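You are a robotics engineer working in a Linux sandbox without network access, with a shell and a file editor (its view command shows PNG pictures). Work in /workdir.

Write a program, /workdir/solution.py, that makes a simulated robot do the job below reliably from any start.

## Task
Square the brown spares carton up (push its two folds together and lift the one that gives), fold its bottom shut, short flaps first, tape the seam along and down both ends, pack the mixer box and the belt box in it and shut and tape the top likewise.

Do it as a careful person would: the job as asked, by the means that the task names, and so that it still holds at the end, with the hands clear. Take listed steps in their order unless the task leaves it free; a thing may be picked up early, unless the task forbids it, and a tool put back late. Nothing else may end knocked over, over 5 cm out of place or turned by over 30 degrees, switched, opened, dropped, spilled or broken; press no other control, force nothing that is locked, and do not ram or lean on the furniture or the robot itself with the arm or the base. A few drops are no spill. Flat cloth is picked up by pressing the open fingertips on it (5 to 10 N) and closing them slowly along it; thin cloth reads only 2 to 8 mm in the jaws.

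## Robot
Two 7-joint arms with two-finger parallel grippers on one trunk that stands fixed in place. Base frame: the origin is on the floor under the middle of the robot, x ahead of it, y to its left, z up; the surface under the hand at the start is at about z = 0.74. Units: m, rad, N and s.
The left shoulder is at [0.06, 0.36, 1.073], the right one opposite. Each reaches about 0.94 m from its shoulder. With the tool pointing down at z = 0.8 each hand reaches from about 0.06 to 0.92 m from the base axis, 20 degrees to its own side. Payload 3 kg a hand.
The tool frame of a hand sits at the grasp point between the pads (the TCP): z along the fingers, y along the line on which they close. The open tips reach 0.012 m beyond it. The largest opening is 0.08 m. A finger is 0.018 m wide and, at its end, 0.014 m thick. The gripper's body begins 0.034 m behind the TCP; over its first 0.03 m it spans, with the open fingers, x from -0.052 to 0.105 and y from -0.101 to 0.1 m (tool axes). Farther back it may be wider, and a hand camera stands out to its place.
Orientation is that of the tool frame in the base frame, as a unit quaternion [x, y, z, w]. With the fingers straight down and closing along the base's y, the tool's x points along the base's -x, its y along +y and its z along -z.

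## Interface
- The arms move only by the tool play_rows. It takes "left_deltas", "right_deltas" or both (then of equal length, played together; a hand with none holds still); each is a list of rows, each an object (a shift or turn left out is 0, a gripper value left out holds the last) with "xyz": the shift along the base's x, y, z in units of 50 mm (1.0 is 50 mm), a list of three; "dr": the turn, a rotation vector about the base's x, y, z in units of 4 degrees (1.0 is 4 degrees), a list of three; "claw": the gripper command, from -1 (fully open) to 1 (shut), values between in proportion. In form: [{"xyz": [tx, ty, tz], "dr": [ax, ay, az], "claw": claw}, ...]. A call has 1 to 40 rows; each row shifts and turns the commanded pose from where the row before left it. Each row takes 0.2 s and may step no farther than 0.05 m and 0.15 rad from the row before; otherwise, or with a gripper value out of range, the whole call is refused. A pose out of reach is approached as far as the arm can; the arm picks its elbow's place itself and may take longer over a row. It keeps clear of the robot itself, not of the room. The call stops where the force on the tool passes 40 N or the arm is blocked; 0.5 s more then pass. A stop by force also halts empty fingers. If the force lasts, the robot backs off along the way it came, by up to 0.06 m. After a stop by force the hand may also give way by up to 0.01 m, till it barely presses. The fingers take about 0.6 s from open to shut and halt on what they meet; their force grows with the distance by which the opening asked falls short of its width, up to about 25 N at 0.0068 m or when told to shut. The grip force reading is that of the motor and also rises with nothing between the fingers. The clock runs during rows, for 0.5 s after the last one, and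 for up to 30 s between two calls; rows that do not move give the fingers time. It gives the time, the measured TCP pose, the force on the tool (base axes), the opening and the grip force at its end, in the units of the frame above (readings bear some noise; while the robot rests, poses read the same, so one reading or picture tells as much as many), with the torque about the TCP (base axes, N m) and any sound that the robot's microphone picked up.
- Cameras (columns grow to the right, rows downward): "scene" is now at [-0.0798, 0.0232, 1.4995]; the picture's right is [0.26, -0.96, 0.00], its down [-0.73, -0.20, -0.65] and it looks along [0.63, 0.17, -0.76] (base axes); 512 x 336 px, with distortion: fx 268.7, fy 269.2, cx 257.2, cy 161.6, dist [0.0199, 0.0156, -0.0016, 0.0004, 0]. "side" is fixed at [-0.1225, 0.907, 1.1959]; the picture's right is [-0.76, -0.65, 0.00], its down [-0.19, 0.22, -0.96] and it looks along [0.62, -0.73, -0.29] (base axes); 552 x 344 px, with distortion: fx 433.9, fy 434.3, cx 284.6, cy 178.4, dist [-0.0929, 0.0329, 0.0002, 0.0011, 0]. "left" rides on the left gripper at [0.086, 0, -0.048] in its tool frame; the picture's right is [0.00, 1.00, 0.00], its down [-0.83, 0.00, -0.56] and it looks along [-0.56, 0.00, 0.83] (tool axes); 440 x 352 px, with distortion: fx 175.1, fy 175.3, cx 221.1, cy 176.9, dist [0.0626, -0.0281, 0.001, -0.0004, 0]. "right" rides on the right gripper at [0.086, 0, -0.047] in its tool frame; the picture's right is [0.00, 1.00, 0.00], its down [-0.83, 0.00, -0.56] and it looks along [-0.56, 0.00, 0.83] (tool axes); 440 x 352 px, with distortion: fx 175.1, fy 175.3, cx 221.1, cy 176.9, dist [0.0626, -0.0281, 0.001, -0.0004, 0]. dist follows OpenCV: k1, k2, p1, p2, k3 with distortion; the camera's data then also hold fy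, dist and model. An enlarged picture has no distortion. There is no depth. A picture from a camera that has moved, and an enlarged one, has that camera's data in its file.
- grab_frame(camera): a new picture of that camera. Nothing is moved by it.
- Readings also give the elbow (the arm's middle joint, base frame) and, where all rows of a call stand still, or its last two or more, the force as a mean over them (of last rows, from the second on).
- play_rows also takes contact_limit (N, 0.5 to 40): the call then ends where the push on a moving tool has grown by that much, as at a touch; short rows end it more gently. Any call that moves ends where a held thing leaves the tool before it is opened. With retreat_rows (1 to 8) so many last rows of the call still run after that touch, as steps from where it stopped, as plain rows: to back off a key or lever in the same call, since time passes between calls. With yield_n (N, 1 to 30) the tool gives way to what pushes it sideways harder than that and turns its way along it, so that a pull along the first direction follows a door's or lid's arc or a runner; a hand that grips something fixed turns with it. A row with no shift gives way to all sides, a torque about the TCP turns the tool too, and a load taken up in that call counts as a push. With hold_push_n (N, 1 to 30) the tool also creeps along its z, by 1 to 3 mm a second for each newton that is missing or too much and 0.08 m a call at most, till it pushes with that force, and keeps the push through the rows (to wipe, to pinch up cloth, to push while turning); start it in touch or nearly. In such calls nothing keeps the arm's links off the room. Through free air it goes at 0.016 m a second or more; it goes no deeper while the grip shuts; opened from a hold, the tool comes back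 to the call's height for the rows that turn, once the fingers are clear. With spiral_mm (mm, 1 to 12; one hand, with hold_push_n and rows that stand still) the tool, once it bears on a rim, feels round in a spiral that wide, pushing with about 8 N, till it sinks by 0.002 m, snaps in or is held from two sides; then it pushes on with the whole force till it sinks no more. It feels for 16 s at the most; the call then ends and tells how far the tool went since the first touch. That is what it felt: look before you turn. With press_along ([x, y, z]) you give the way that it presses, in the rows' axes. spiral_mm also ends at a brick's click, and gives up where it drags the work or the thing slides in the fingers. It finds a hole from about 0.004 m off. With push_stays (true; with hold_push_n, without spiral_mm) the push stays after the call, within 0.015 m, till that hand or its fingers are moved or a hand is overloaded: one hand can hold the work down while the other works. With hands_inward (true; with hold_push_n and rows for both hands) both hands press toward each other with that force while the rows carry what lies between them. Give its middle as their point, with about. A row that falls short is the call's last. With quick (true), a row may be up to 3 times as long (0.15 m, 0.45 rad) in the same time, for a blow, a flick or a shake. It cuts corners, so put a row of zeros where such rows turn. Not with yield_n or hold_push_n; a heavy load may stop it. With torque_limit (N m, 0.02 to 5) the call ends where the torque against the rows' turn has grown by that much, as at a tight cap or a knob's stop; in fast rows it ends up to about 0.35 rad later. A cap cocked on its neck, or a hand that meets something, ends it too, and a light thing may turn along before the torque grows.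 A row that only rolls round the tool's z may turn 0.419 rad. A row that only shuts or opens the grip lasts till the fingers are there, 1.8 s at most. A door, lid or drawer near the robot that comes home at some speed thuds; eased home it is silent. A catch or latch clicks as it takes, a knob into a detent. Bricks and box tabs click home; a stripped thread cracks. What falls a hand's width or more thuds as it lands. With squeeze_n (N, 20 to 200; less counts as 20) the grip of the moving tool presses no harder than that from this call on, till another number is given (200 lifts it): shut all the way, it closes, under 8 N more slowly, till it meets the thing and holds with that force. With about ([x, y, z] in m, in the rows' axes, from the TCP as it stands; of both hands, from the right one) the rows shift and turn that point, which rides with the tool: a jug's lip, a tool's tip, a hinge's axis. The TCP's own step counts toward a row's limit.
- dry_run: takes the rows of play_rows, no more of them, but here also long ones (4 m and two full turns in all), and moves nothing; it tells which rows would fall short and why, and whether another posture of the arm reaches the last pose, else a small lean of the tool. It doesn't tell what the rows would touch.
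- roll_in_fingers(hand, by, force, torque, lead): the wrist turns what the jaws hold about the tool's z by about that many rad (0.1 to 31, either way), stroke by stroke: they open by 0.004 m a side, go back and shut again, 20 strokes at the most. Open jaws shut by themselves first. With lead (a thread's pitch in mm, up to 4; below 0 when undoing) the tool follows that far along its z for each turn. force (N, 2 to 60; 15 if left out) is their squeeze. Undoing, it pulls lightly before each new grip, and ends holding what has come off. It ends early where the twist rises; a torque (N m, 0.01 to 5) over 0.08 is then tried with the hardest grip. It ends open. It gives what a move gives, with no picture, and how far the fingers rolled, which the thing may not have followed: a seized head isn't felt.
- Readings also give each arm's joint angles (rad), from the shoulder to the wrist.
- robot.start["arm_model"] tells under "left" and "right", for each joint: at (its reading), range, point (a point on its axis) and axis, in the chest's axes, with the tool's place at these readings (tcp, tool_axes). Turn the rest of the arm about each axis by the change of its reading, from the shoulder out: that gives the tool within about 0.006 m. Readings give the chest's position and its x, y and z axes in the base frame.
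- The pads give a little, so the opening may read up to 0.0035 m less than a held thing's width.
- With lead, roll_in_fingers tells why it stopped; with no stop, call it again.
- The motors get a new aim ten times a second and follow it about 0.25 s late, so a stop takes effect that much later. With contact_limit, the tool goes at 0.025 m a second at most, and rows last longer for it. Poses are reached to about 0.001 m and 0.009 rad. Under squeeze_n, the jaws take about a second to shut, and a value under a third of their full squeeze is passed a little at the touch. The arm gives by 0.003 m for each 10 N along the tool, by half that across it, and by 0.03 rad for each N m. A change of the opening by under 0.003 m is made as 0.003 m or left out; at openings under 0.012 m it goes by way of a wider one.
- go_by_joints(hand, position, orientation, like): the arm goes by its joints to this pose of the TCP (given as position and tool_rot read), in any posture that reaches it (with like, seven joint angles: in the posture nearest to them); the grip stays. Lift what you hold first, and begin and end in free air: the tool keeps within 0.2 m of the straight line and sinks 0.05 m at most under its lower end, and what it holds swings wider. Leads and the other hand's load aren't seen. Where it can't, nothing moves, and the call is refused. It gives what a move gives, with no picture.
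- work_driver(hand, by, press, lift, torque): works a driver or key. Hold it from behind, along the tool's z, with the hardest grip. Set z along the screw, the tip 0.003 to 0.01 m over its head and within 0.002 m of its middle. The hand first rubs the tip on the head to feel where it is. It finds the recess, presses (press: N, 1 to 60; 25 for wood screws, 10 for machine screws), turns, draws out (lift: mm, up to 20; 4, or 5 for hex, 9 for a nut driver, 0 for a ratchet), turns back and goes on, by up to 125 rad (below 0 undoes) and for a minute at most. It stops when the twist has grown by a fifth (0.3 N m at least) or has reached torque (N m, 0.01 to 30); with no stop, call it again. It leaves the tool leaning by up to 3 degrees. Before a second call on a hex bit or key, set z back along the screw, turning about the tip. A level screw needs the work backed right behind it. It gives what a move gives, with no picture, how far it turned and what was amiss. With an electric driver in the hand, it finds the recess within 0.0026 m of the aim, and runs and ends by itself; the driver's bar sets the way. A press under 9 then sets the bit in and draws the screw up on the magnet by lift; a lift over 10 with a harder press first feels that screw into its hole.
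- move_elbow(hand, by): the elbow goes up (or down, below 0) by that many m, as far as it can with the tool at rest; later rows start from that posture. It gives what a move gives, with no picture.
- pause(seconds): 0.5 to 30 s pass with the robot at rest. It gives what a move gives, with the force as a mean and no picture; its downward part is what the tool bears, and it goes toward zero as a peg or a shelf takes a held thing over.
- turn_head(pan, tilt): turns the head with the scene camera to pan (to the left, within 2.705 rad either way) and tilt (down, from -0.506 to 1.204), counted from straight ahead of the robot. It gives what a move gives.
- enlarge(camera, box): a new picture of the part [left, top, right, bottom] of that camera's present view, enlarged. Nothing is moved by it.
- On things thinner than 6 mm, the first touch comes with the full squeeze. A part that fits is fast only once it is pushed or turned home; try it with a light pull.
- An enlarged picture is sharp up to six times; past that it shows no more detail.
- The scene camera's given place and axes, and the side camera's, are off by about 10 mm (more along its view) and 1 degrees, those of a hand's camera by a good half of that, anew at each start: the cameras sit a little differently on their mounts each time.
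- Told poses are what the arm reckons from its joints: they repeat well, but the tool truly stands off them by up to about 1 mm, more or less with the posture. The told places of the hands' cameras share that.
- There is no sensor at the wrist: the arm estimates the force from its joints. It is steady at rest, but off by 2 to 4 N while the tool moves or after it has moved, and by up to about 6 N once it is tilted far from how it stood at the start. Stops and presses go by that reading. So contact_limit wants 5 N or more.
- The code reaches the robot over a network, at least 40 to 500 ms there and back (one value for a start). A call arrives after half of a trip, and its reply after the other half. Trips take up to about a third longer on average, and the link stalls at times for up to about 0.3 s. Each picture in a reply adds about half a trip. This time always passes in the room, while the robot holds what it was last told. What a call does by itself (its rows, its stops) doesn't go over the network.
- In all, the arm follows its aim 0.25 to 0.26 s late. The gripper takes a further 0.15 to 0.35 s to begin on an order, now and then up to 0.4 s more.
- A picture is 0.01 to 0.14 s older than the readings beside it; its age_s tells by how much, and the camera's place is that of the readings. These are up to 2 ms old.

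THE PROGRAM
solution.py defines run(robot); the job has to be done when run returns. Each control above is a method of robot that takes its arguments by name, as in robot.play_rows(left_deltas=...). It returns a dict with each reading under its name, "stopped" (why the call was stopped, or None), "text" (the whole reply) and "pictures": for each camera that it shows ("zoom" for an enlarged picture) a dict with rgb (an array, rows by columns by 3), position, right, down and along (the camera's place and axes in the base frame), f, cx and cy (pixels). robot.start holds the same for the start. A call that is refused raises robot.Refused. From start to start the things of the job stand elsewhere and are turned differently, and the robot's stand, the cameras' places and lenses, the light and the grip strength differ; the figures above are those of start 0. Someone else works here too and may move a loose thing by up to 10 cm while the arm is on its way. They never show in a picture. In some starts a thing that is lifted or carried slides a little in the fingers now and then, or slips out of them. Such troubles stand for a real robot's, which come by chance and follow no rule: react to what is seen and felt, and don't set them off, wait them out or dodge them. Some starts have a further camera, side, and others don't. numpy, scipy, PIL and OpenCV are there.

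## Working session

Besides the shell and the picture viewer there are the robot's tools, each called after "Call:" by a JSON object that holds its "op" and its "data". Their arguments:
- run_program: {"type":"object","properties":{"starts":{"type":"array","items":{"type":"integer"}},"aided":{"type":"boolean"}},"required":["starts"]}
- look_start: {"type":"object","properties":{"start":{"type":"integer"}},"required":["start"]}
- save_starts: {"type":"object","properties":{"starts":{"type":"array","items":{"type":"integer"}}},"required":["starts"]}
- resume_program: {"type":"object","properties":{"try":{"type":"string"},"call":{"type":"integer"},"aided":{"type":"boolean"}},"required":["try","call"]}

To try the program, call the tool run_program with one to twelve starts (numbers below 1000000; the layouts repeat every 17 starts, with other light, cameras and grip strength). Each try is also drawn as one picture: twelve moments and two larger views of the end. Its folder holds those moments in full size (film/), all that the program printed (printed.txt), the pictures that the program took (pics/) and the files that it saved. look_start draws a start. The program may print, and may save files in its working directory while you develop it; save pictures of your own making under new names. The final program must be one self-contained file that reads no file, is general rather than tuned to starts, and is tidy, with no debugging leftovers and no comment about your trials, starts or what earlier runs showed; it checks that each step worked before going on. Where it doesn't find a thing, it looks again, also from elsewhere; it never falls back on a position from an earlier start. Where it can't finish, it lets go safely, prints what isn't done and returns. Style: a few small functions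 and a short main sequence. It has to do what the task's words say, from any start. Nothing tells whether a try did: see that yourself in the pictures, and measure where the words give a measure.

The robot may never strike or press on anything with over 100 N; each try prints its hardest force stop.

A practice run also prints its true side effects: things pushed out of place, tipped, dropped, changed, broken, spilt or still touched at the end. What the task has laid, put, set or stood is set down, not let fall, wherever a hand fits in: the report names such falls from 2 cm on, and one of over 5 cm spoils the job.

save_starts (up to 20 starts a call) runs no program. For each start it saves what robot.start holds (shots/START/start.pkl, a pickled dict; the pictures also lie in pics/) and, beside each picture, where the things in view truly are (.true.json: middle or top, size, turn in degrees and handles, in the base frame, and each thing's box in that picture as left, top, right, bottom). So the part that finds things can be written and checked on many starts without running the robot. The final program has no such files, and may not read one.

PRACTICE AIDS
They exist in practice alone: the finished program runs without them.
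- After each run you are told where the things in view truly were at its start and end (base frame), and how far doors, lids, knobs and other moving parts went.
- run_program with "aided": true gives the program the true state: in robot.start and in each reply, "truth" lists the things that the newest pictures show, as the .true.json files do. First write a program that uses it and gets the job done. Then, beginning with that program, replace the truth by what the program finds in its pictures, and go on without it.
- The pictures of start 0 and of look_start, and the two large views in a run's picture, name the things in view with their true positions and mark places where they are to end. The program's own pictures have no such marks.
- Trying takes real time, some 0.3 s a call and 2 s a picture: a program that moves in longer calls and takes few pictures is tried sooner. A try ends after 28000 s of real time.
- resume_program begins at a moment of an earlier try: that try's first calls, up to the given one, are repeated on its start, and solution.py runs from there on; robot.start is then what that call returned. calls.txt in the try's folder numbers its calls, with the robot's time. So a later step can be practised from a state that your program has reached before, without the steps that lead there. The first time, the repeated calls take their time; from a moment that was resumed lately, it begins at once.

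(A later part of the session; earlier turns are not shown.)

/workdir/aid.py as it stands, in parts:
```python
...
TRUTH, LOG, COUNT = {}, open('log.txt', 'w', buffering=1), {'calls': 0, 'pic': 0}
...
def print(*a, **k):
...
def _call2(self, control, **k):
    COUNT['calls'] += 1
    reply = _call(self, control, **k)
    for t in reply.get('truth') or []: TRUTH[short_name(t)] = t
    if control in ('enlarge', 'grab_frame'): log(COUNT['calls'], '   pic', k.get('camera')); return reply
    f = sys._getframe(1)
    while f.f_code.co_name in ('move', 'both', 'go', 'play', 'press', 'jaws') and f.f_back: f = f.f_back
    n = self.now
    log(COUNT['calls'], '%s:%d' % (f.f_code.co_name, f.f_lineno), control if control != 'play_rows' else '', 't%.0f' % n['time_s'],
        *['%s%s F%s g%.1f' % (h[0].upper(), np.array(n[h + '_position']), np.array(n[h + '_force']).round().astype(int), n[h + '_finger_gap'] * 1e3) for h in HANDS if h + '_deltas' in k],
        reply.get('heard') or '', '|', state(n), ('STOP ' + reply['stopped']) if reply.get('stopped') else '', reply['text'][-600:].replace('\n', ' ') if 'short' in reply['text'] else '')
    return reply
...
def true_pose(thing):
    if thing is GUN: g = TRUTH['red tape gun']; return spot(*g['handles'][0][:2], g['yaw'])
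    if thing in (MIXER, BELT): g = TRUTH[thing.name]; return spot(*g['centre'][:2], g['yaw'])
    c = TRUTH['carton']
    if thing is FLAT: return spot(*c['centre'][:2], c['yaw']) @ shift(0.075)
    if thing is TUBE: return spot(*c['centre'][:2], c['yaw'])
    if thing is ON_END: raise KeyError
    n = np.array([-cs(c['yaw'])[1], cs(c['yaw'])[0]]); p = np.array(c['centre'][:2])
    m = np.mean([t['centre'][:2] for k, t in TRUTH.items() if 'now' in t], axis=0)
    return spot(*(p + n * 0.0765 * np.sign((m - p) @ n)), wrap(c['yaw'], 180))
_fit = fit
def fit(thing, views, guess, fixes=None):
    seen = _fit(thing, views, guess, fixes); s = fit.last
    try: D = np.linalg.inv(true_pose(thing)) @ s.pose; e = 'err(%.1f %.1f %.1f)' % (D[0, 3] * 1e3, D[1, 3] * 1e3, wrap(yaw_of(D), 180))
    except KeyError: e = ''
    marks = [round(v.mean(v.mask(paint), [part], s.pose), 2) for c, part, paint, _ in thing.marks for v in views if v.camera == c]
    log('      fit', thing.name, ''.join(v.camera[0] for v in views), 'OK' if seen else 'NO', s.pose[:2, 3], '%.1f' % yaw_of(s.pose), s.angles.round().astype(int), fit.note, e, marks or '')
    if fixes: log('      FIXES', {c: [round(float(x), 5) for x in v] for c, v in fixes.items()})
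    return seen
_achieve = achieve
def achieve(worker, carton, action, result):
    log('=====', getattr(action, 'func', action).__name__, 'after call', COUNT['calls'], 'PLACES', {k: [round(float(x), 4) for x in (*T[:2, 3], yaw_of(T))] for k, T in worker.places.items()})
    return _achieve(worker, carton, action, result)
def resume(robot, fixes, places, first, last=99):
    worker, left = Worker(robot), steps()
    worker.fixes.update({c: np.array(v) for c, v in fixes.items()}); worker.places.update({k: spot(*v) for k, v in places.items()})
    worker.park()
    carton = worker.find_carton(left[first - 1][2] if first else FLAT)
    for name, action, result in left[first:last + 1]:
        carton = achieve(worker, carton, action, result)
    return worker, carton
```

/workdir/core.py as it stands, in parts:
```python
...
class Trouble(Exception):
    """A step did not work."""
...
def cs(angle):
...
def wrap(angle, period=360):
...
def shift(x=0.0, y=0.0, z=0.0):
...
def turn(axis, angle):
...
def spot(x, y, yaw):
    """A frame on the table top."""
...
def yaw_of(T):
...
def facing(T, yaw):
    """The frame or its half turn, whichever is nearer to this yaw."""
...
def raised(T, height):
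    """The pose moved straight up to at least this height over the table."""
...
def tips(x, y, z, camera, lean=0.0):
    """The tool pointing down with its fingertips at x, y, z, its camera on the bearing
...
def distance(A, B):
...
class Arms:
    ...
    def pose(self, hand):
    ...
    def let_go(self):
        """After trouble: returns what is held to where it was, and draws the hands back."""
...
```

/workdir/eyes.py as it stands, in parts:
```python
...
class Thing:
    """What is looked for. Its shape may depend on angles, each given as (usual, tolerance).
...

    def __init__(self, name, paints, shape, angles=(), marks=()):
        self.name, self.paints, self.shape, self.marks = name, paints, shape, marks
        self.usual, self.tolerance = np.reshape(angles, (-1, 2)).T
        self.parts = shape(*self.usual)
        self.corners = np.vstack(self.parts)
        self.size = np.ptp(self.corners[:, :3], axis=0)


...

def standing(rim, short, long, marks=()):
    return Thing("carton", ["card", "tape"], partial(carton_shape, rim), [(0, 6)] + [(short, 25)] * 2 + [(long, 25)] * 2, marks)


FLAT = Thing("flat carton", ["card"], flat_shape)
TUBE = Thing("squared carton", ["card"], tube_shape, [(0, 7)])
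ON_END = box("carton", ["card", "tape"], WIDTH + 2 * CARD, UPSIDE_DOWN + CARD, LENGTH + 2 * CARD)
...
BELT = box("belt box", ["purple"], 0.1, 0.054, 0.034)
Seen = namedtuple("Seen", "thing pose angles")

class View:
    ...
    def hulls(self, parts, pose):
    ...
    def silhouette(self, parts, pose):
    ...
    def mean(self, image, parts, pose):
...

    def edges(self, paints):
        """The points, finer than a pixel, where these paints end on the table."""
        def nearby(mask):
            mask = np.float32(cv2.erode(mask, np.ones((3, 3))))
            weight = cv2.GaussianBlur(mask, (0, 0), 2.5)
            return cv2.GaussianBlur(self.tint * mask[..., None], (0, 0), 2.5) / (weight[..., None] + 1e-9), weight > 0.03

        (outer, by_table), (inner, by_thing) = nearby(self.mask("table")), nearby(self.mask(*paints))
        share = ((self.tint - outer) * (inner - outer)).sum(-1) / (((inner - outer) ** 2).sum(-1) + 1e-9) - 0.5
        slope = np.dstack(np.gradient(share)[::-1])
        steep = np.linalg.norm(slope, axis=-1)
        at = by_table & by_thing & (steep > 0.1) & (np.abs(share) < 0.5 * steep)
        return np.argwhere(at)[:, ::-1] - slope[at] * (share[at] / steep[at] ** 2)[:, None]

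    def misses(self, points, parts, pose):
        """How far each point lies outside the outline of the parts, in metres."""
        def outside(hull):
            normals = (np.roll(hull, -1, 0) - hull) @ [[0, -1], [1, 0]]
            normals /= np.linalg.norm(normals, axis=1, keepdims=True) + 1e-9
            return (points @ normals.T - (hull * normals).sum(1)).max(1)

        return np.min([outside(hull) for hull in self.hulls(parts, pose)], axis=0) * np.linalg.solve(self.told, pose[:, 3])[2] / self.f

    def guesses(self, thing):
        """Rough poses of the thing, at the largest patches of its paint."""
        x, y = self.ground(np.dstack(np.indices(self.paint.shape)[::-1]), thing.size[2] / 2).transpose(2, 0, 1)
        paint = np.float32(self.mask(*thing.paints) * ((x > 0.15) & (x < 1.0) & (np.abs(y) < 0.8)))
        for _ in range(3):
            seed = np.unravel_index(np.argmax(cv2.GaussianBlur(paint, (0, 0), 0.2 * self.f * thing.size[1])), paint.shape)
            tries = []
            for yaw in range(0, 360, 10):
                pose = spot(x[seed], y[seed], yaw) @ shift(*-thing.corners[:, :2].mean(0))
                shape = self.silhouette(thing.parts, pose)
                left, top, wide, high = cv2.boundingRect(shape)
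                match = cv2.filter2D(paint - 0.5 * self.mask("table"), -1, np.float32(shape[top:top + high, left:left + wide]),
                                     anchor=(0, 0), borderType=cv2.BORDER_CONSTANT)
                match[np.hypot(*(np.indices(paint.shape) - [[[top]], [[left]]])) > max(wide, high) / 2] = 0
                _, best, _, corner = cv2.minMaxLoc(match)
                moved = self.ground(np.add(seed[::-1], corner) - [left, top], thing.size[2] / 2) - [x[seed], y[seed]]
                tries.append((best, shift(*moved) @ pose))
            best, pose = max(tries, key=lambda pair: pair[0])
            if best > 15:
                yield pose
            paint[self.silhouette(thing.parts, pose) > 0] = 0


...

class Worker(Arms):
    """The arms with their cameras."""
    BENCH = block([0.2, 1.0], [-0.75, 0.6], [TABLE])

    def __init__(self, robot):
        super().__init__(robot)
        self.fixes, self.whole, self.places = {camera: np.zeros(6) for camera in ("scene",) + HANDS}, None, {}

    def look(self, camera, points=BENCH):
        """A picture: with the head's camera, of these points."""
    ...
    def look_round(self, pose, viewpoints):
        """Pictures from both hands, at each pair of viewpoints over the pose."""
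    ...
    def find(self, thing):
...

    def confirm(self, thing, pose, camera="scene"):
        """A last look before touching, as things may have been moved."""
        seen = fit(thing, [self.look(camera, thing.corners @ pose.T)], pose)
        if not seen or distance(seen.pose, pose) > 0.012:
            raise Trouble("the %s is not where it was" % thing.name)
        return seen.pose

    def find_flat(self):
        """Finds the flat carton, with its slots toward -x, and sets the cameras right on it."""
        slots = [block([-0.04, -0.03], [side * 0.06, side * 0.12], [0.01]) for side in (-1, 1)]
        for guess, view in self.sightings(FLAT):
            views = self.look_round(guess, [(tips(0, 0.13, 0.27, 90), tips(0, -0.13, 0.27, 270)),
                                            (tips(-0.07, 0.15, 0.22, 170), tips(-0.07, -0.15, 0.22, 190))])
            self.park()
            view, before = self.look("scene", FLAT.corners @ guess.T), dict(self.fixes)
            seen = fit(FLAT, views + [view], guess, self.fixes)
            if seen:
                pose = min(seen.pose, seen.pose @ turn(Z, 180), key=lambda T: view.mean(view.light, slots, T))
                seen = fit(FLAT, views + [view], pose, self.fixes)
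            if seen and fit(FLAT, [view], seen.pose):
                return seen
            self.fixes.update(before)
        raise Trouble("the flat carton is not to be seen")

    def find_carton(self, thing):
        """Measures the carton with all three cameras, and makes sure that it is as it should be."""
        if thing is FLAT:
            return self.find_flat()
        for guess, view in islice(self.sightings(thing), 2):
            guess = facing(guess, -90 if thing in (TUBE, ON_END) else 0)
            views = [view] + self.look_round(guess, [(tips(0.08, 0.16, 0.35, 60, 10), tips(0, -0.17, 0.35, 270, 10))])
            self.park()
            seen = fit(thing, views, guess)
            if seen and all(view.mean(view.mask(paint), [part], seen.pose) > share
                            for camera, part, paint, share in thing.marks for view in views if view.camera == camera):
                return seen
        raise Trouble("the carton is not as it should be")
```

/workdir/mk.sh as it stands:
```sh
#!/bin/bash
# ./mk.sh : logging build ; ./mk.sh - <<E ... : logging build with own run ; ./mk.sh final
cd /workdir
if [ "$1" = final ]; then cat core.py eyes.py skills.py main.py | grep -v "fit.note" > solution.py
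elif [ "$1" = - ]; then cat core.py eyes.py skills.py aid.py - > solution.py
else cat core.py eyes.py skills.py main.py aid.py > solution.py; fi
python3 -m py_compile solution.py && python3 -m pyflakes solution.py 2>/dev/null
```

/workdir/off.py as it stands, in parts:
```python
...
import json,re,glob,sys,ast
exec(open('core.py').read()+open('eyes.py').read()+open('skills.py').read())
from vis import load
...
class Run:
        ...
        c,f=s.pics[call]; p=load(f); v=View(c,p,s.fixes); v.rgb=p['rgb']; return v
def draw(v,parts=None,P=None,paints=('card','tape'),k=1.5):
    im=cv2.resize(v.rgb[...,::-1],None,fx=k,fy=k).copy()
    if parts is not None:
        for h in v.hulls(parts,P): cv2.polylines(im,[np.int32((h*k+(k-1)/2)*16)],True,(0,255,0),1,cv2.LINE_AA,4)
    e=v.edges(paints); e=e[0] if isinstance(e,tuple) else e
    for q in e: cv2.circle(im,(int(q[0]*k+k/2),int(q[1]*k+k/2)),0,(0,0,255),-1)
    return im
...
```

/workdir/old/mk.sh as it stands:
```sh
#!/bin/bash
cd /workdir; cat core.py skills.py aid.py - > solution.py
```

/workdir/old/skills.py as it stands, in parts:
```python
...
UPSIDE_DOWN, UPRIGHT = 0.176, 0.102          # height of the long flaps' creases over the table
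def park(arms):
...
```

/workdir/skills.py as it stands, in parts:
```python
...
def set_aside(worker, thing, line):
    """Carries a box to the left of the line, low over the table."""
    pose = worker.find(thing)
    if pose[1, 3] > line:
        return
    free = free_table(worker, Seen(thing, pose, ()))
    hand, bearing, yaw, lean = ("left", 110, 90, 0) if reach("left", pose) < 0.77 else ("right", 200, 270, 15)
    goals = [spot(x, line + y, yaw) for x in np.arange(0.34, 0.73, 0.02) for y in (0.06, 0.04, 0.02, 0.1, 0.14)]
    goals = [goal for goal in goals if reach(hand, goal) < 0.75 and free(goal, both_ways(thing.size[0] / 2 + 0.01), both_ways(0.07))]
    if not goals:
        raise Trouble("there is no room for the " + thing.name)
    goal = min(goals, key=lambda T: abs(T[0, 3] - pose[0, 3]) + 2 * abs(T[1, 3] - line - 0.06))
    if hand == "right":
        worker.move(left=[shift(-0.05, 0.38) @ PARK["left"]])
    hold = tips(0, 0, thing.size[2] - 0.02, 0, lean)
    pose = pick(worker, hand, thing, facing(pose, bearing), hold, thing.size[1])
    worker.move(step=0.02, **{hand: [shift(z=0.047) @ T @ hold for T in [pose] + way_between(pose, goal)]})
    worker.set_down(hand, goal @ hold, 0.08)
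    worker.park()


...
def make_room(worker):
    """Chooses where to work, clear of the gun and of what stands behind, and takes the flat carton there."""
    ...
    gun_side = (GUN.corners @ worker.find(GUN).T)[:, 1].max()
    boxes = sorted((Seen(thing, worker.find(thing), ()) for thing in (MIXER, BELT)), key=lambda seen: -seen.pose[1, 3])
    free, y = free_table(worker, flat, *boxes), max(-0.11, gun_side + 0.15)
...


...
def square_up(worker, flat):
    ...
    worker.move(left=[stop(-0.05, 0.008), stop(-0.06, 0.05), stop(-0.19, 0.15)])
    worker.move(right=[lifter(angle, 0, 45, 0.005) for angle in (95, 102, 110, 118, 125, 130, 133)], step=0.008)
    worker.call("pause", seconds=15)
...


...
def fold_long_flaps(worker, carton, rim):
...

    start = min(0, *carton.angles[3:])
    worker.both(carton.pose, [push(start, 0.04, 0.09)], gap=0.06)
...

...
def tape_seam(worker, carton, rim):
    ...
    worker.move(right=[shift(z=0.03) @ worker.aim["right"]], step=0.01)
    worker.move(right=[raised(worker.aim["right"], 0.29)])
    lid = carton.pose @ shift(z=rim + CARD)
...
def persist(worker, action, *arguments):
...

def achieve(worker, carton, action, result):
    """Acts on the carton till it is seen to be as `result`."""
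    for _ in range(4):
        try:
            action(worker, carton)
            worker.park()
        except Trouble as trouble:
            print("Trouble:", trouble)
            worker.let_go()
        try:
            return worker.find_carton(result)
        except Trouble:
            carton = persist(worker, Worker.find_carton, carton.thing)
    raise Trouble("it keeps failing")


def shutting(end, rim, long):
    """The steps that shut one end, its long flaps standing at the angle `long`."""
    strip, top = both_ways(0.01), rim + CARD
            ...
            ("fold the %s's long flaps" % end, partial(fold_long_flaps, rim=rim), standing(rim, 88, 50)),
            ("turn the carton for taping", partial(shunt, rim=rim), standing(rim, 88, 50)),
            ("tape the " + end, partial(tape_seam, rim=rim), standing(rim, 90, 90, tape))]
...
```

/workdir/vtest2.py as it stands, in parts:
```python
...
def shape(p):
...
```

```bash
cd /workdir && python3 - <<'E'
s=open('eyes.py').read()
a=s.index('    def edges(self'); b=s.index('    def guesses')
s=s[:a]+'''    def edges(self, paints):
        """The points, finer than a pixel, where these paints end on the table, and the way inward at each."""
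        def nearby(mask):
            mask = np.float32(cv2.erode(mask, np.ones((3, 3))))
            weight = cv2.GaussianBlur(mask, (0, 0), 2.5)
            return cv2.GaussianBlur(self.tint * mask[..., None], (0, 0), 2.5) / (weight[..., None] + 1e-9), weight > 0.03

        (outer, by_table), (inner, by_thing) = nearby(self.mask("table")), nearby(self.mask(*paints))
        share = ((self.tint - outer) * (inner - outer)).sum(-1) / (((inner - outer) ** 2).sum(-1) + 1e-9) - 0.5
        slope = np.dstack(np.gradient(share)[::-1])
        steep = np.linalg.norm(slope, axis=-1)
        at = by_table & by_thing & (steep > 0.1) & (np.abs(share) < 0.5 * steep)
        inward = slope[at] / steep[at, None]
        return np.argwhere(at)[:, ::-1] - inward * (share[at] / steep[at])[:, None], inward

    def misses(self, points, parts, pose):
        """How far each point lies outside the outline of the parts, in metres."""
        def outside(hull):
            normals = (np.roll(hull, -1, 0) - hull) @ [[0, -1], [1, 0]]
            normals /= np.linalg.norm(normals, axis=1, keepdims=True) + 1e-9
            return (points @ normals.T - (hull * normals).sum(1)).max(1)

        return np.min([outside(hull) for hull in self.hulls(parts, pose)], axis=0) * self.scale(pose)

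    def scale(self, pose):
        return np.linalg.solve(self.told, pose[:, 3])[2] / self.f

    def along(self, edges, parts, pose, band):
        """Those edge points that lie near the outline and face the same way."""
        points, inward = edges
        off, inner = self.misses(points, parts, pose), self.misses(points + inward, parts, pose)
        return points[(np.abs(off) < band) & (off - inner > 0.6 * self.scale(pose))][::2]

'''+s[b:]
a=s.index('def fit('); b=s.index('class Worker')
s=s[:a]+'''def fit(thing, views, guess, fixes=None):
    """The pose with which the thing's outline meets its edges, or None if it does not.
    Given the fixes, it also learns how the cameras sit on their mounts."""
    edges, count, cameras = [view.edges(thing.paints) for view in views], len(thing.usual), list(fixes or ())

    def unpack(p):
        for i, camera in enumerate(cameras):
            fixes[camera] = 0.01 * p[3 + count + 6 * i:][:6]
        parts = thing.shape(*thing.usual + thing.tolerance * p[3:3 + count] / 3)
        return parts, guess @ shift(0.01 * p[0], 0.01 * p[1]) @ turn(Z, 3 * p[2])

    def misses(p, points):
        model = unpack(p)
        return np.concatenate([view.misses(some, *model) for view, some in zip(views, points)])

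    def errors(p, points, soft):
        off = misses(p, points) / soft
        return np.concatenate([0.3 * np.sign(off) * np.sqrt(np.log1p(off ** 2)), 0.1 * p[:3], p[3:]])

    p = np.concatenate([np.zeros(3 + count)] + [100 * fixes[camera] for camera in cameras])
    for soft, band in ((0.015, 0.05), (0.004, 0.025), (0.001, 0.02)):
        points = [view.along(some, *unpack(p), band) for view, some in zip(views, edges)]
        p = least_squares(errors, p, args=(points, soft), max_nfev=40, ftol=1e-5).x
    close, (parts, pose) = np.abs(misses(p, points)) < 0.003, unpack(p)
    hollow = np.mean([view.mean(view.mask("table"), parts, pose) for view in views])
    cover = sum(((2.0 * view.mask(*thing.paints) - 1) * view.silhouette(parts, pose)).sum() for view in views)
    fit.note = (int(close.sum()), round(float(close.mean()), 2), round(float(hollow), 3), int(cover)); fit.last = pose, thing.usual + thing.tolerance * p[3:3 + count] / 3
    if close.sum() > 30 and close.mean() > 0.6 and hollow < 0.08 and np.all(np.abs(p[3:3 + count]) < 3):
        return Seen(thing, pose, cover)


'''+s[b:]
s=s.replace('"thing pose angles")','"thing pose cover", defaults=[0])')
a=s.index('    def confirm'); b=s.index('    def find_flat')
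s=s[:a]+'''    def confirm(self, thing, pose, camera="scene"):
        """A last look before touching, as things may have been moved. The arms may hide much."""
        view = self.look(camera, thing.corners @ pose.T)
        seen = fit(thing, [view], pose)
        if distance(seen.pose, pose) > 0.015 if seen else view.mean(view.mask("table"), thing.parts, pose) > 0.08:
            raise Trouble("the %s is not where it was" % thing.name)
        return seen.pose if seen else pose

'''+s[b:]
a=s.index('    def find_carton')
s=s[:a]+'''    def find_carton(self, *things):
        """Measures the carton with all three cameras, and tells which of these it is; in doubt, the first."""
        for camera in self.fixes:
            view = self.look(camera)
            guesses = {thing: facing(guess, thing.yaw) for thing in things for guess in islice(view.guesses(thing), 1)}
            if not guesses:
                continue
            views = [self.look("scene", np.vstack([thing.corners @ guess.T for thing, guess in guesses.items()]))]
            views += self.look_round([*guesses.values()][0], [(tips(0.08, 0.16, 0.35, 60, 12), tips(0, -0.17, 0.35, 270, 12))])
            self.park()
            found = [seen for seen in (fit(thing, views, guess) for thing, guess in guesses.items()) if seen and bears_marks(seen, views)]
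            if found:
                return max(found, key=lambda seen: seen.cover * (1.02 if seen.thing is things[0] else 1))
        raise Trouble("the carton is not as it should be")
'''
s=s.replace('''class Worker''','''def bears_marks(seen, views):
    return all(view.mean(view.mask(paint), [part], seen.pose) > share
               for camera, part, paint, share in seen.thing.marks for view in views if view.camera == camera)


class Worker''')
s=s.replace('''angles=(), marks=()):
        self.name, self.paints, self.shape, self.marks = name, paints, shape, marks''','''angles=(), marks=(), yaw=-90):
        self.name, self.paints, self.shape, self.marks, self.yaw = name, paints, shape, marks, yaw''')
s=s.replace("[(long, 25)] * 2, marks)","[(long, 25)] * 2, marks, 0)").replace("[(0, 6)]","[(0, 9)]").replace("tube_shape, [(0, 7)]","tube_shape, [(0, 9)]")
open('eyes.py','w').write(s)

s=open('skills.py').read()
s=s.replace("Seen(thing, pose, ())","Seen(thing, pose)").replace("Seen(thing, worker.find(thing), ())","Seen(thing, worker.find(thing))")
s=s.replace("start = min(0, *carton.angles[3:])","start = carton.thing.usual[-1]")
s=s.replace("(95, 102, 110, 118, 125, 130, 133)","(95, 102, 110, 118, 125, 130, 135)")
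a=s.index('def achieve'); b=s.index('def shutting')
s=s[:a]+'''def achieve(worker, carton, action, result):
    """Acts on the carton till it is seen to be as `result`."""
    for _ in range(4):
        either = result, carton.thing
        try:
            action(worker, carton)
            worker.park()
        except Trouble as trouble:
            print("Trouble:", trouble)
            worker.let_go()
            either = either if result.marks else either[::-1]
        carton = persist(worker, Worker.find_carton, *either)
        if carton.thing is result:
            return carton
    raise Trouble("it keeps failing")


'''+s[b:]
s=s.replace('raised(worker.aim["right"], 0.29)','raised(worker.aim["right"], rim + 0.19)')
open('skills.py','w').write(s)

s=open('aid.py').read()
s=s.replace('''    n = np.array([-cs(c['yaw'])[1], cs(c['yaw'])[0]]); p = np.array(c['centre'][:2])
    m = np.mean([t['centre'][:2] for k, t in TRUTH.items() if 'now' in t], axis=0)
    return spot(*(p + n * 0.0765 * np.sign((m - p) @ n)), wrap(c['yaw'], 180))''','''    return spot(*(np.array(c['centre'][:2]) + TRUTH['back wall']['centre'][:2]) / 2, wrap(c['yaw'], 180))''')
s=s.replace("s = fit.last","s = Seen(thing, fit.last[0])").replace("s.angles.round()","fit.last[1].round()")
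s=s.replace("('STOP ' + reply['stopped'])","('STOP ' + reply['stopped'][8:100])")
open('aid.py','w').write(s)
s=open('off.py').read()
s=s.replace("def draw(","""def show(th,V,g):
    r=fit(th,V,g); P,a=fit.last; print(th.name,th.usual,'OK' if r else 'NO',P[:2,3],round(yaw_of(P),1),a.round(),fit.note); return r
def draw(""")
open('off.py','w').write(s)
E
cat > t.py <<'E'
exec(open('off.py').read())
R=Run('049'); P=spot(0.552,-0.109,-10)
for V in ([R.view(c) for c in (77,79,80)],[R.view(c) for c in (92,94,95)]):
  for th in (standing(UPSIDE_DOWN,0,0),standing(UPSIDE_DOWN,88,0),standing(UPSIDE_DOWN,88,50),standing(UPRIGHT,0,0)):
    for g in (P,P@shift(0.04,0.02)@turn(Z,8)): show(th,V,g)
  show(TUBE,V,P@turn(Z,-80))
for c in (84,99,114): show(standing(UPSIDE_DOWN,0,0),[R.view(c)],P)
show(FLAT,[R.view(45)],spot(0.553,-0.129,-90))
E
python3 t.py
```

```text
carton [0 0 0 0 0] OK [ 0.55  -0.109] -9.1 [ 4.  0.  0.  1. -2.] (408, 0.98, 0.003, 55134)
carton [0 0 0 0 0] OK [ 0.55  -0.109] -9.1 [ 4.  0. -0.  1. -2.] (407, 0.99, 0.003, 55129)
carton [ 0 88 88  0  0] OK [ 0.552 -0.109] -9.2 [ 5. 88. 88.  1. -2.] (367, 0.9, 0.005, 49856)
carton [ 0 88 88  0  0] OK [ 0.552 -0.11 ] -9.0 [ 3. 88. 88.  0. -2.] (353, 0.88, 0.004, 49882)
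carton [ 0 88 88 50 50] OK [ 0.552 -0.109] -8.9 [ 5. 88. 88. 50. 49.] (258, 0.63, 0.004, 45375)
carton [ 0 88 88 50 50] NO [ 0.552 -0.109] -9.0 [ 3. 88. 88. 50. 48.] (242, 0.59, 0.004, 45429)
carton [0 0 0 0 0] OK [ 0.553 -0.11 ] -9.2 [  2.  -1.   0.  -9. -10.] (289, 0.74, 0.015, 42748)
carton [0 0 0 0 0] OK [ 0.552 -0.109] -9.2 [  3.  -0.  -0.  -9. -10.] (286, 0.74, 0.014, 42634)
squared carton [0] NO [ 0.546 -0.14 ] -94.5 [-2.] (126, 0.58, 0.197, 25995)
carton [0 0 0 0 0] OK [ 0.551 -0.11 ] -9.2 [ 4.  1.  0.  0. -2.] (355, 0.97, 0.002, 54968)
carton [0 0 0 0 0] OK [ 0.551 -0.11 ] -9.2 [ 4. -3.  0.  0. -2.] (347, 0.97, 0.003, 55080)
carton [ 0 88 88  0  0] OK [ 0.552 -0.11 ] -9.1 [ 3. 88. 88.  0. -2.] (345, 0.94, 0.003, 49571)
carton [ 0 88 88  0  0] OK [ 0.552 -0.11 ] -9.1 [ 3. 88. 88.  0. -2.] (348, 0.95, 0.003, 49572)
carton [ 0 88 88 50 50] OK [ 0.551 -0.109] -9.0 [ 4. 88. 88. 50. 50.] (231, 0.67, 0.002, 45379)
carton [ 0 88 88 50 50] OK [ 0.551 -0.109] -9.0 [ 4. 88. 88. 50. 50.] (232, 0.67, 0.002, 45379)
carton [0 0 0 0 0] OK [ 0.552 -0.11 ] -9.3 [  4.   0.   0.  -9. -10.] (274, 0.82, 0.013, 42490)
carton [0 0 0 0 0] OK [ 0.552 -0.11 ] -9.3 [  4.  -3.  -0.  -9. -10.] (265, 0.84, 0.015, 42634)
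squared carton [0] NO [ 0.538 -0.142] -94.6 [-3.] (95, 0.51, 0.18, 26648)
carton [0 0 0 0 0] OK [ 0.552 -0.112] -9.9 [ 4.  0.  0.  0. -1.] (170, 0.99, 0.001, -16145)
carton [0 0 0 0 0] OK [ 0.552 -0.111] -9.5 [ 4. -0. -0. -0. -1.] (240, 1.0, 0.002, 29875)
carton [0 0 0 0 0] OK [ 0.552 -0.111] -9.6 [ 4.  0. -0.  0. -1.] (253, 0.99, 0.003, 32962)
flat carton [] OK [ 0.553 -0.129] -90.1 [] (472, 0.99, 0.006, 65243)
```

```bash
cd /workdir && python3 - <<'E'
s=open('eyes.py').read()
s=s.replace('''def standing(rim, short, long, marks=()):
    return Thing("carton", ["card", "tape"], partial(carton_shape, rim), [(0, 9)] + [(short, 25)] * 2 + [(long, 25)] * 2, marks, 0)''','''def standing(rim, short, long, marks=(), play=25):
    return Thing("carton", ["card", "tape"], partial(carton_shape, rim), [(0, 9)] + [(short, 25)] * 2 + [(long, play)] * 2, marks, 0)''')
open('eyes.py','w').write(s)
s=open('skills.py').read()
s=s.replace('''partial(shunt, rim=rim), standing(rim, 88, 50))''','''partial(shunt, rim=rim), standing(rim, 88, 60, play=40))''')
open('skills.py','w').write(s)
E
./mk.sh
```

```text
(no output)
```

Call:
{"op": "run_program", "data": {"starts": [1,17], "aided": true}}

```text
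start 1: the program ran to its end; ended at 545 s after 226 calls; force stops 3, the hardest at 44 N; side effects: none; picture: runs/050_start1/film.png
truly, at the start (base frame, m): brown spares carton middle [0.585, -0.035, 0.742], turned -90.0 degrees; mixer box middle [0.559, 0.243, 0.759], turned 63.0 degrees; brown spares carton inside top [0.54, -0.035, 0.818], turned -90.0 degrees; belt box middle [0.736, 0.246, 0.757], turned 80.0 degrees; brown spares carton back wall middle [0.585, -0.185, 0.751], turned to 178.0 degrees (shut 90.0, open 0.0); brown spares carton back top flap middle [0.674, -0.185, 0.751], turned to 0.0 degrees (shut 90.0, open 0.0); brown spares carton right wall middle [0.585, -0.22, 0.744], turned to 2.0 degrees (shut 90.0, open 0.0); brown spares carton right top flap middle [0.67, -0.22, 0.744], turned to -0.0 degrees (shut 90.0, open 0.0); brown spares carton back bottom flap middle [0.496, -0.185, 0.751], turned to 0.0 degrees (shut 90.0, open 0.0); brown spares carton front top flap middle [0.674, -0.035, 0.742], turned to 0.0 degrees (shut 90.0, open 0.0); brown spares carton left wall middle [0.585, 0.0, 0.748], turned to 2.0 degrees (shut 90.0, open 0.0); brown spares carton right bottom flap middle [0.5, -0.22, 0.744], turned to -0.0 degrees (shut 90.0, open 0.0); brown spares carton left top flap middle [0.67, 0.0, 0.748], turned to 0.0 degrees (shut 90.0, open 0.0); brown spares carton front bottom flap middle [0.496, -0.035, 0.742], turned to 0.0 degrees (shut 90.0, open 0.0); brown spares carton left bottom flap middle [0.5, 0.0, 0.748], turned to 0.0 degrees (shut 90.0, open 0.0); red tape gun middle [0.619, -0.436, 0.769], turned 10.0 degrees
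truly, at the end (base frame, m): brown spares carton middle [0.563, -0.182, 0.866], turned 20.0 degrees; mixer box middle [0.559, 0.243, 0.759], turned 63.0 degrees; brown spares carton inside top [0.537, -0.11, 0.911], turned 20.0 degrees; belt box middle [0.736, 0.246, 0.757], turned 80.0 degrees; brown spares carton front bottom flap middle [0.55, -0.146, 0.917], turned to 90.2 degrees (shut 90.0, open 0.0); brown spares carton left bottom flap middle [0.471, -0.136, 0.913], turned to 89.9 degrees (shut 90.0, open 0.0); red tape gun middle [0.621, -0.437, 0.769], turned 11.0 degrees; brown spares carton back wall middle [0.516, -0.036, 0.866], turned to 92.5 degrees (shut 90.0, open 0.0); brown spares carton back bottom flap middle [0.529, -0.072, 0.917], turned to 90.2 degrees (shut 90.0, open 0.0); brown spares carton left wall middle [0.435, -0.147, 0.866], turned to 87.5 degrees (shut 90.0, open 0.0); brown spares carton right bottom flap middle [0.608, -0.082, 0.913], turned to 90.0 degrees (shut 90.0, open 0.0); brown spares carton right wall middle [0.645, -0.071, 0.866], turned to 87.5 degrees (shut 90.0, open 0.0); brown spares carton front top flap middle [0.563, -0.182, 0.778], turned to -0.1 degrees (shut 90.0, open 0.0); brown spares carton back top flap middle [0.517, -0.037, 0.778], turned to 1.5 degrees (shut 90.0, open 0.0); brown spares carton left top flap middle [0.435, -0.147, 0.782], turned to -0.0 degrees (shut 90.0, open 0.0)
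truly, parts that move: brown spares carton back wall turns from 90 (shut) to 0 (open) degrees: 178 at the start, 45.1 to 178 on the way, 92.5 at the end; brown spares carton back top flap turns from 90 (shut) to 0 (open) degrees: 0 at the start, -0.3 to 1.6 on the way, 1.5 at the end; brown spares carton right wall turns from 90 (shut) to 0 (open) degrees: 2 at the start, 2 to 134.9 on the way, 87.5 at the end; brown spares carton right top flap turns from 90 (shut) to 0 (open) degrees: -0 at the start, -0 to -0 on the way, 0 at the end; brown spares carton back bottom flap turns from 90 (shut) to 0 (open) degrees: 0 at the start, -2 to 90.3 on the way, 90.2 at the end; brown spares carton front top flap turns from 90 (shut) to 0 (open) degrees: 0 at the start, -0.1 to 2.1 on the way, -0.1 at the end; brown spares carton left wall turns from 90 (shut) to 0 (open) degrees: 2 at the start, 2 to 134.9 on the way, 87.5 at the end; brown spares carton right bottom flap turns from 90 (shut) to 0 (open) degrees: -0 at the start, -0 to 152.1 on the way, 90 at the end
Trouble: stopped in row 14 (right hand): the force on the tool passed its limit at 44 N (the readings are from after the stop); the commanded pose is now the measured one
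Trouble: stopped in row 14 (right hand): the force on the tool passed its limit at 40 N (the readings are from after the stop); the commanded pose is now the measured one
Trouble: stopped in row 14 (right hand): the force on the tool passed its limit at 40 N (the readings are from after the stop); the commanded pose is now the measured one
Not done (it keeps failing): tape the bottom; lay it on its end; stand it upright; spread the long flaps; pack the mixer box; pack the belt box; fold the top's short flaps; fold the top's long flaps; turn the carton for taping; tape the top.

start 17: the program ran to its end; ended at 622 s after 275 calls; force stops 0; side effects: none; picture: runs/050_start17/film.png
truly, at the start (base frame, m): brown spares carton middle [0.586, -0.001, 0.742], turned -15.0 degrees; mixer box middle [0.657, 0.243, 0.759], turned -178.0 degrees; brown spares carton inside top [0.575, -0.044, 0.818], turned -15.0 degrees; belt box middle [0.441, 0.292, 0.757], turned 155.0 degrees; red tape gun middle [0.54, -0.276, 0.769], turned 8.0 degrees; brown spares carton left bottom flap middle [0.531, -0.074, 0.748], turned to 0.0 degrees (shut 90.0, open 0.0); brown spares carton front bottom flap middle [0.564, -0.087, 0.742], turned to 0.0 degrees (shut 90.0, open 0.0); brown spares carton left wall middle [0.553, 0.008, 0.748], turned to 2.0 degrees (shut 90.0, open 0.0); brown spares carton back bottom flap middle [0.708, -0.126, 0.751], turned to 0.0 degrees (shut 90.0, open 0.0); brown spares carton back wall middle [0.731, -0.04, 0.751], turned to 178.0 degrees (shut 90.0, open 0.0); brown spares carton left top flap middle [0.574, 0.09, 0.748], turned to 0.0 degrees (shut 90.0, open 0.0); brown spares carton front top flap middle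 [0.609, 0.085, 0.742], turned to 0.0 degrees (shut 90.0, open 0.0); brown spares carton back top flap middle [0.754, 0.046, 0.751], turned to 0.0 degrees (shut 90.0, open 0.0)
truly, at the end (base frame, m): brown spares carton middle [0.643, -0.119, 0.866], turned 32.0 degrees; mixer box middle [0.659, 0.397, 0.759], turned 90.0 degrees; brown spares carton inside top [0.602, -0.054, 0.911], turned 32.0 degrees; belt box middle [0.44, 0.397, 0.757], turned 90.0 degrees; brown spares carton back bottom flap middle [0.575, -0.016, 0.94], turned to 53.2 degrees (shut 90.0, open 0.0); brown spares carton back wall middle [0.558, 0.009, 0.866], turned to 88.9 degrees (shut 90.0, open 0.0); brown spares carton right bottom flap middle [0.664, -0.016, 0.913], turned to 89.9 degrees (shut 90.0, open 0.0); red tape gun middle [0.536, -0.283, 0.769], turned 11.0 degrees; brown spares carton left bottom flap middle [0.538, -0.093, 0.913], turned to 90.2 degrees (shut 90.0, open 0.0); brown spares carton front bottom flap middle [0.627, -0.093, 0.94], turned to 53.1 degrees (shut 90.0, open 0.0); brown spares carton back top flap middle [0.558, 0.01, 0.778], turned to -0.7 degrees (shut 90.0, open 0.0); brown spares carton left wall middle [0.506, -0.114, 0.866], turned to 91.1 degrees (shut 90.0, open 0.0)
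truly, parts that move: brown spares carton left bottom flap turns from 90 (shut) to 0 (open) degrees: 0 at the start, 0 to 152 on the way, 90.2 at the end; brown spares carton front bottom flap turns from 90 (shut) to 0 (open) degrees: 0 at the start, 0 to 90.3 on the way, 53.1 at the end; brown spares carton left wall turns from 90 (shut) to 0 (open) degrees: 2 at the start, 2 to 135 on the way, 91.1 at the end; brown spares carton back bottom flap turns from 90 (shut) to 0 (open) degrees: 0 at the start, -2.1 to 90.4 on the way, 53.2 at the end; brown spares carton back wall turns from 90 (shut) to 0 (open) degrees: 178 at the start, 45 to 178 on the way, 88.9 at the end; brown spares carton left top flap turns from 90 (shut) to 0 (open) degrees: 0 at the start, 0 to 0 on the way, -0 at the end; brown spares carton front top flap turns from 90 (shut) to 0 (open) degrees: 0 at the start, 0 to 1.6 on the way, 1.3 at the end; brown spares carton back top flap turns from 90 (shut) to 0 (open) degrees: 0 at the start, -0.7 to 0.7 on the way, -0.7 at the end
Trouble: the roller does not meet the carton
Trouble: a pose was out of reach
Trouble: a pose was out of reach
Trouble: a pose was out of reach
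Not done (it keeps failing): tape the bottom; lay it on its end; stand it upright; spread the long flaps; pack the mixer box; pack the belt box; fold the top's short flaps; fold the top's long flaps; turn the carton for taping; tape the top.
```

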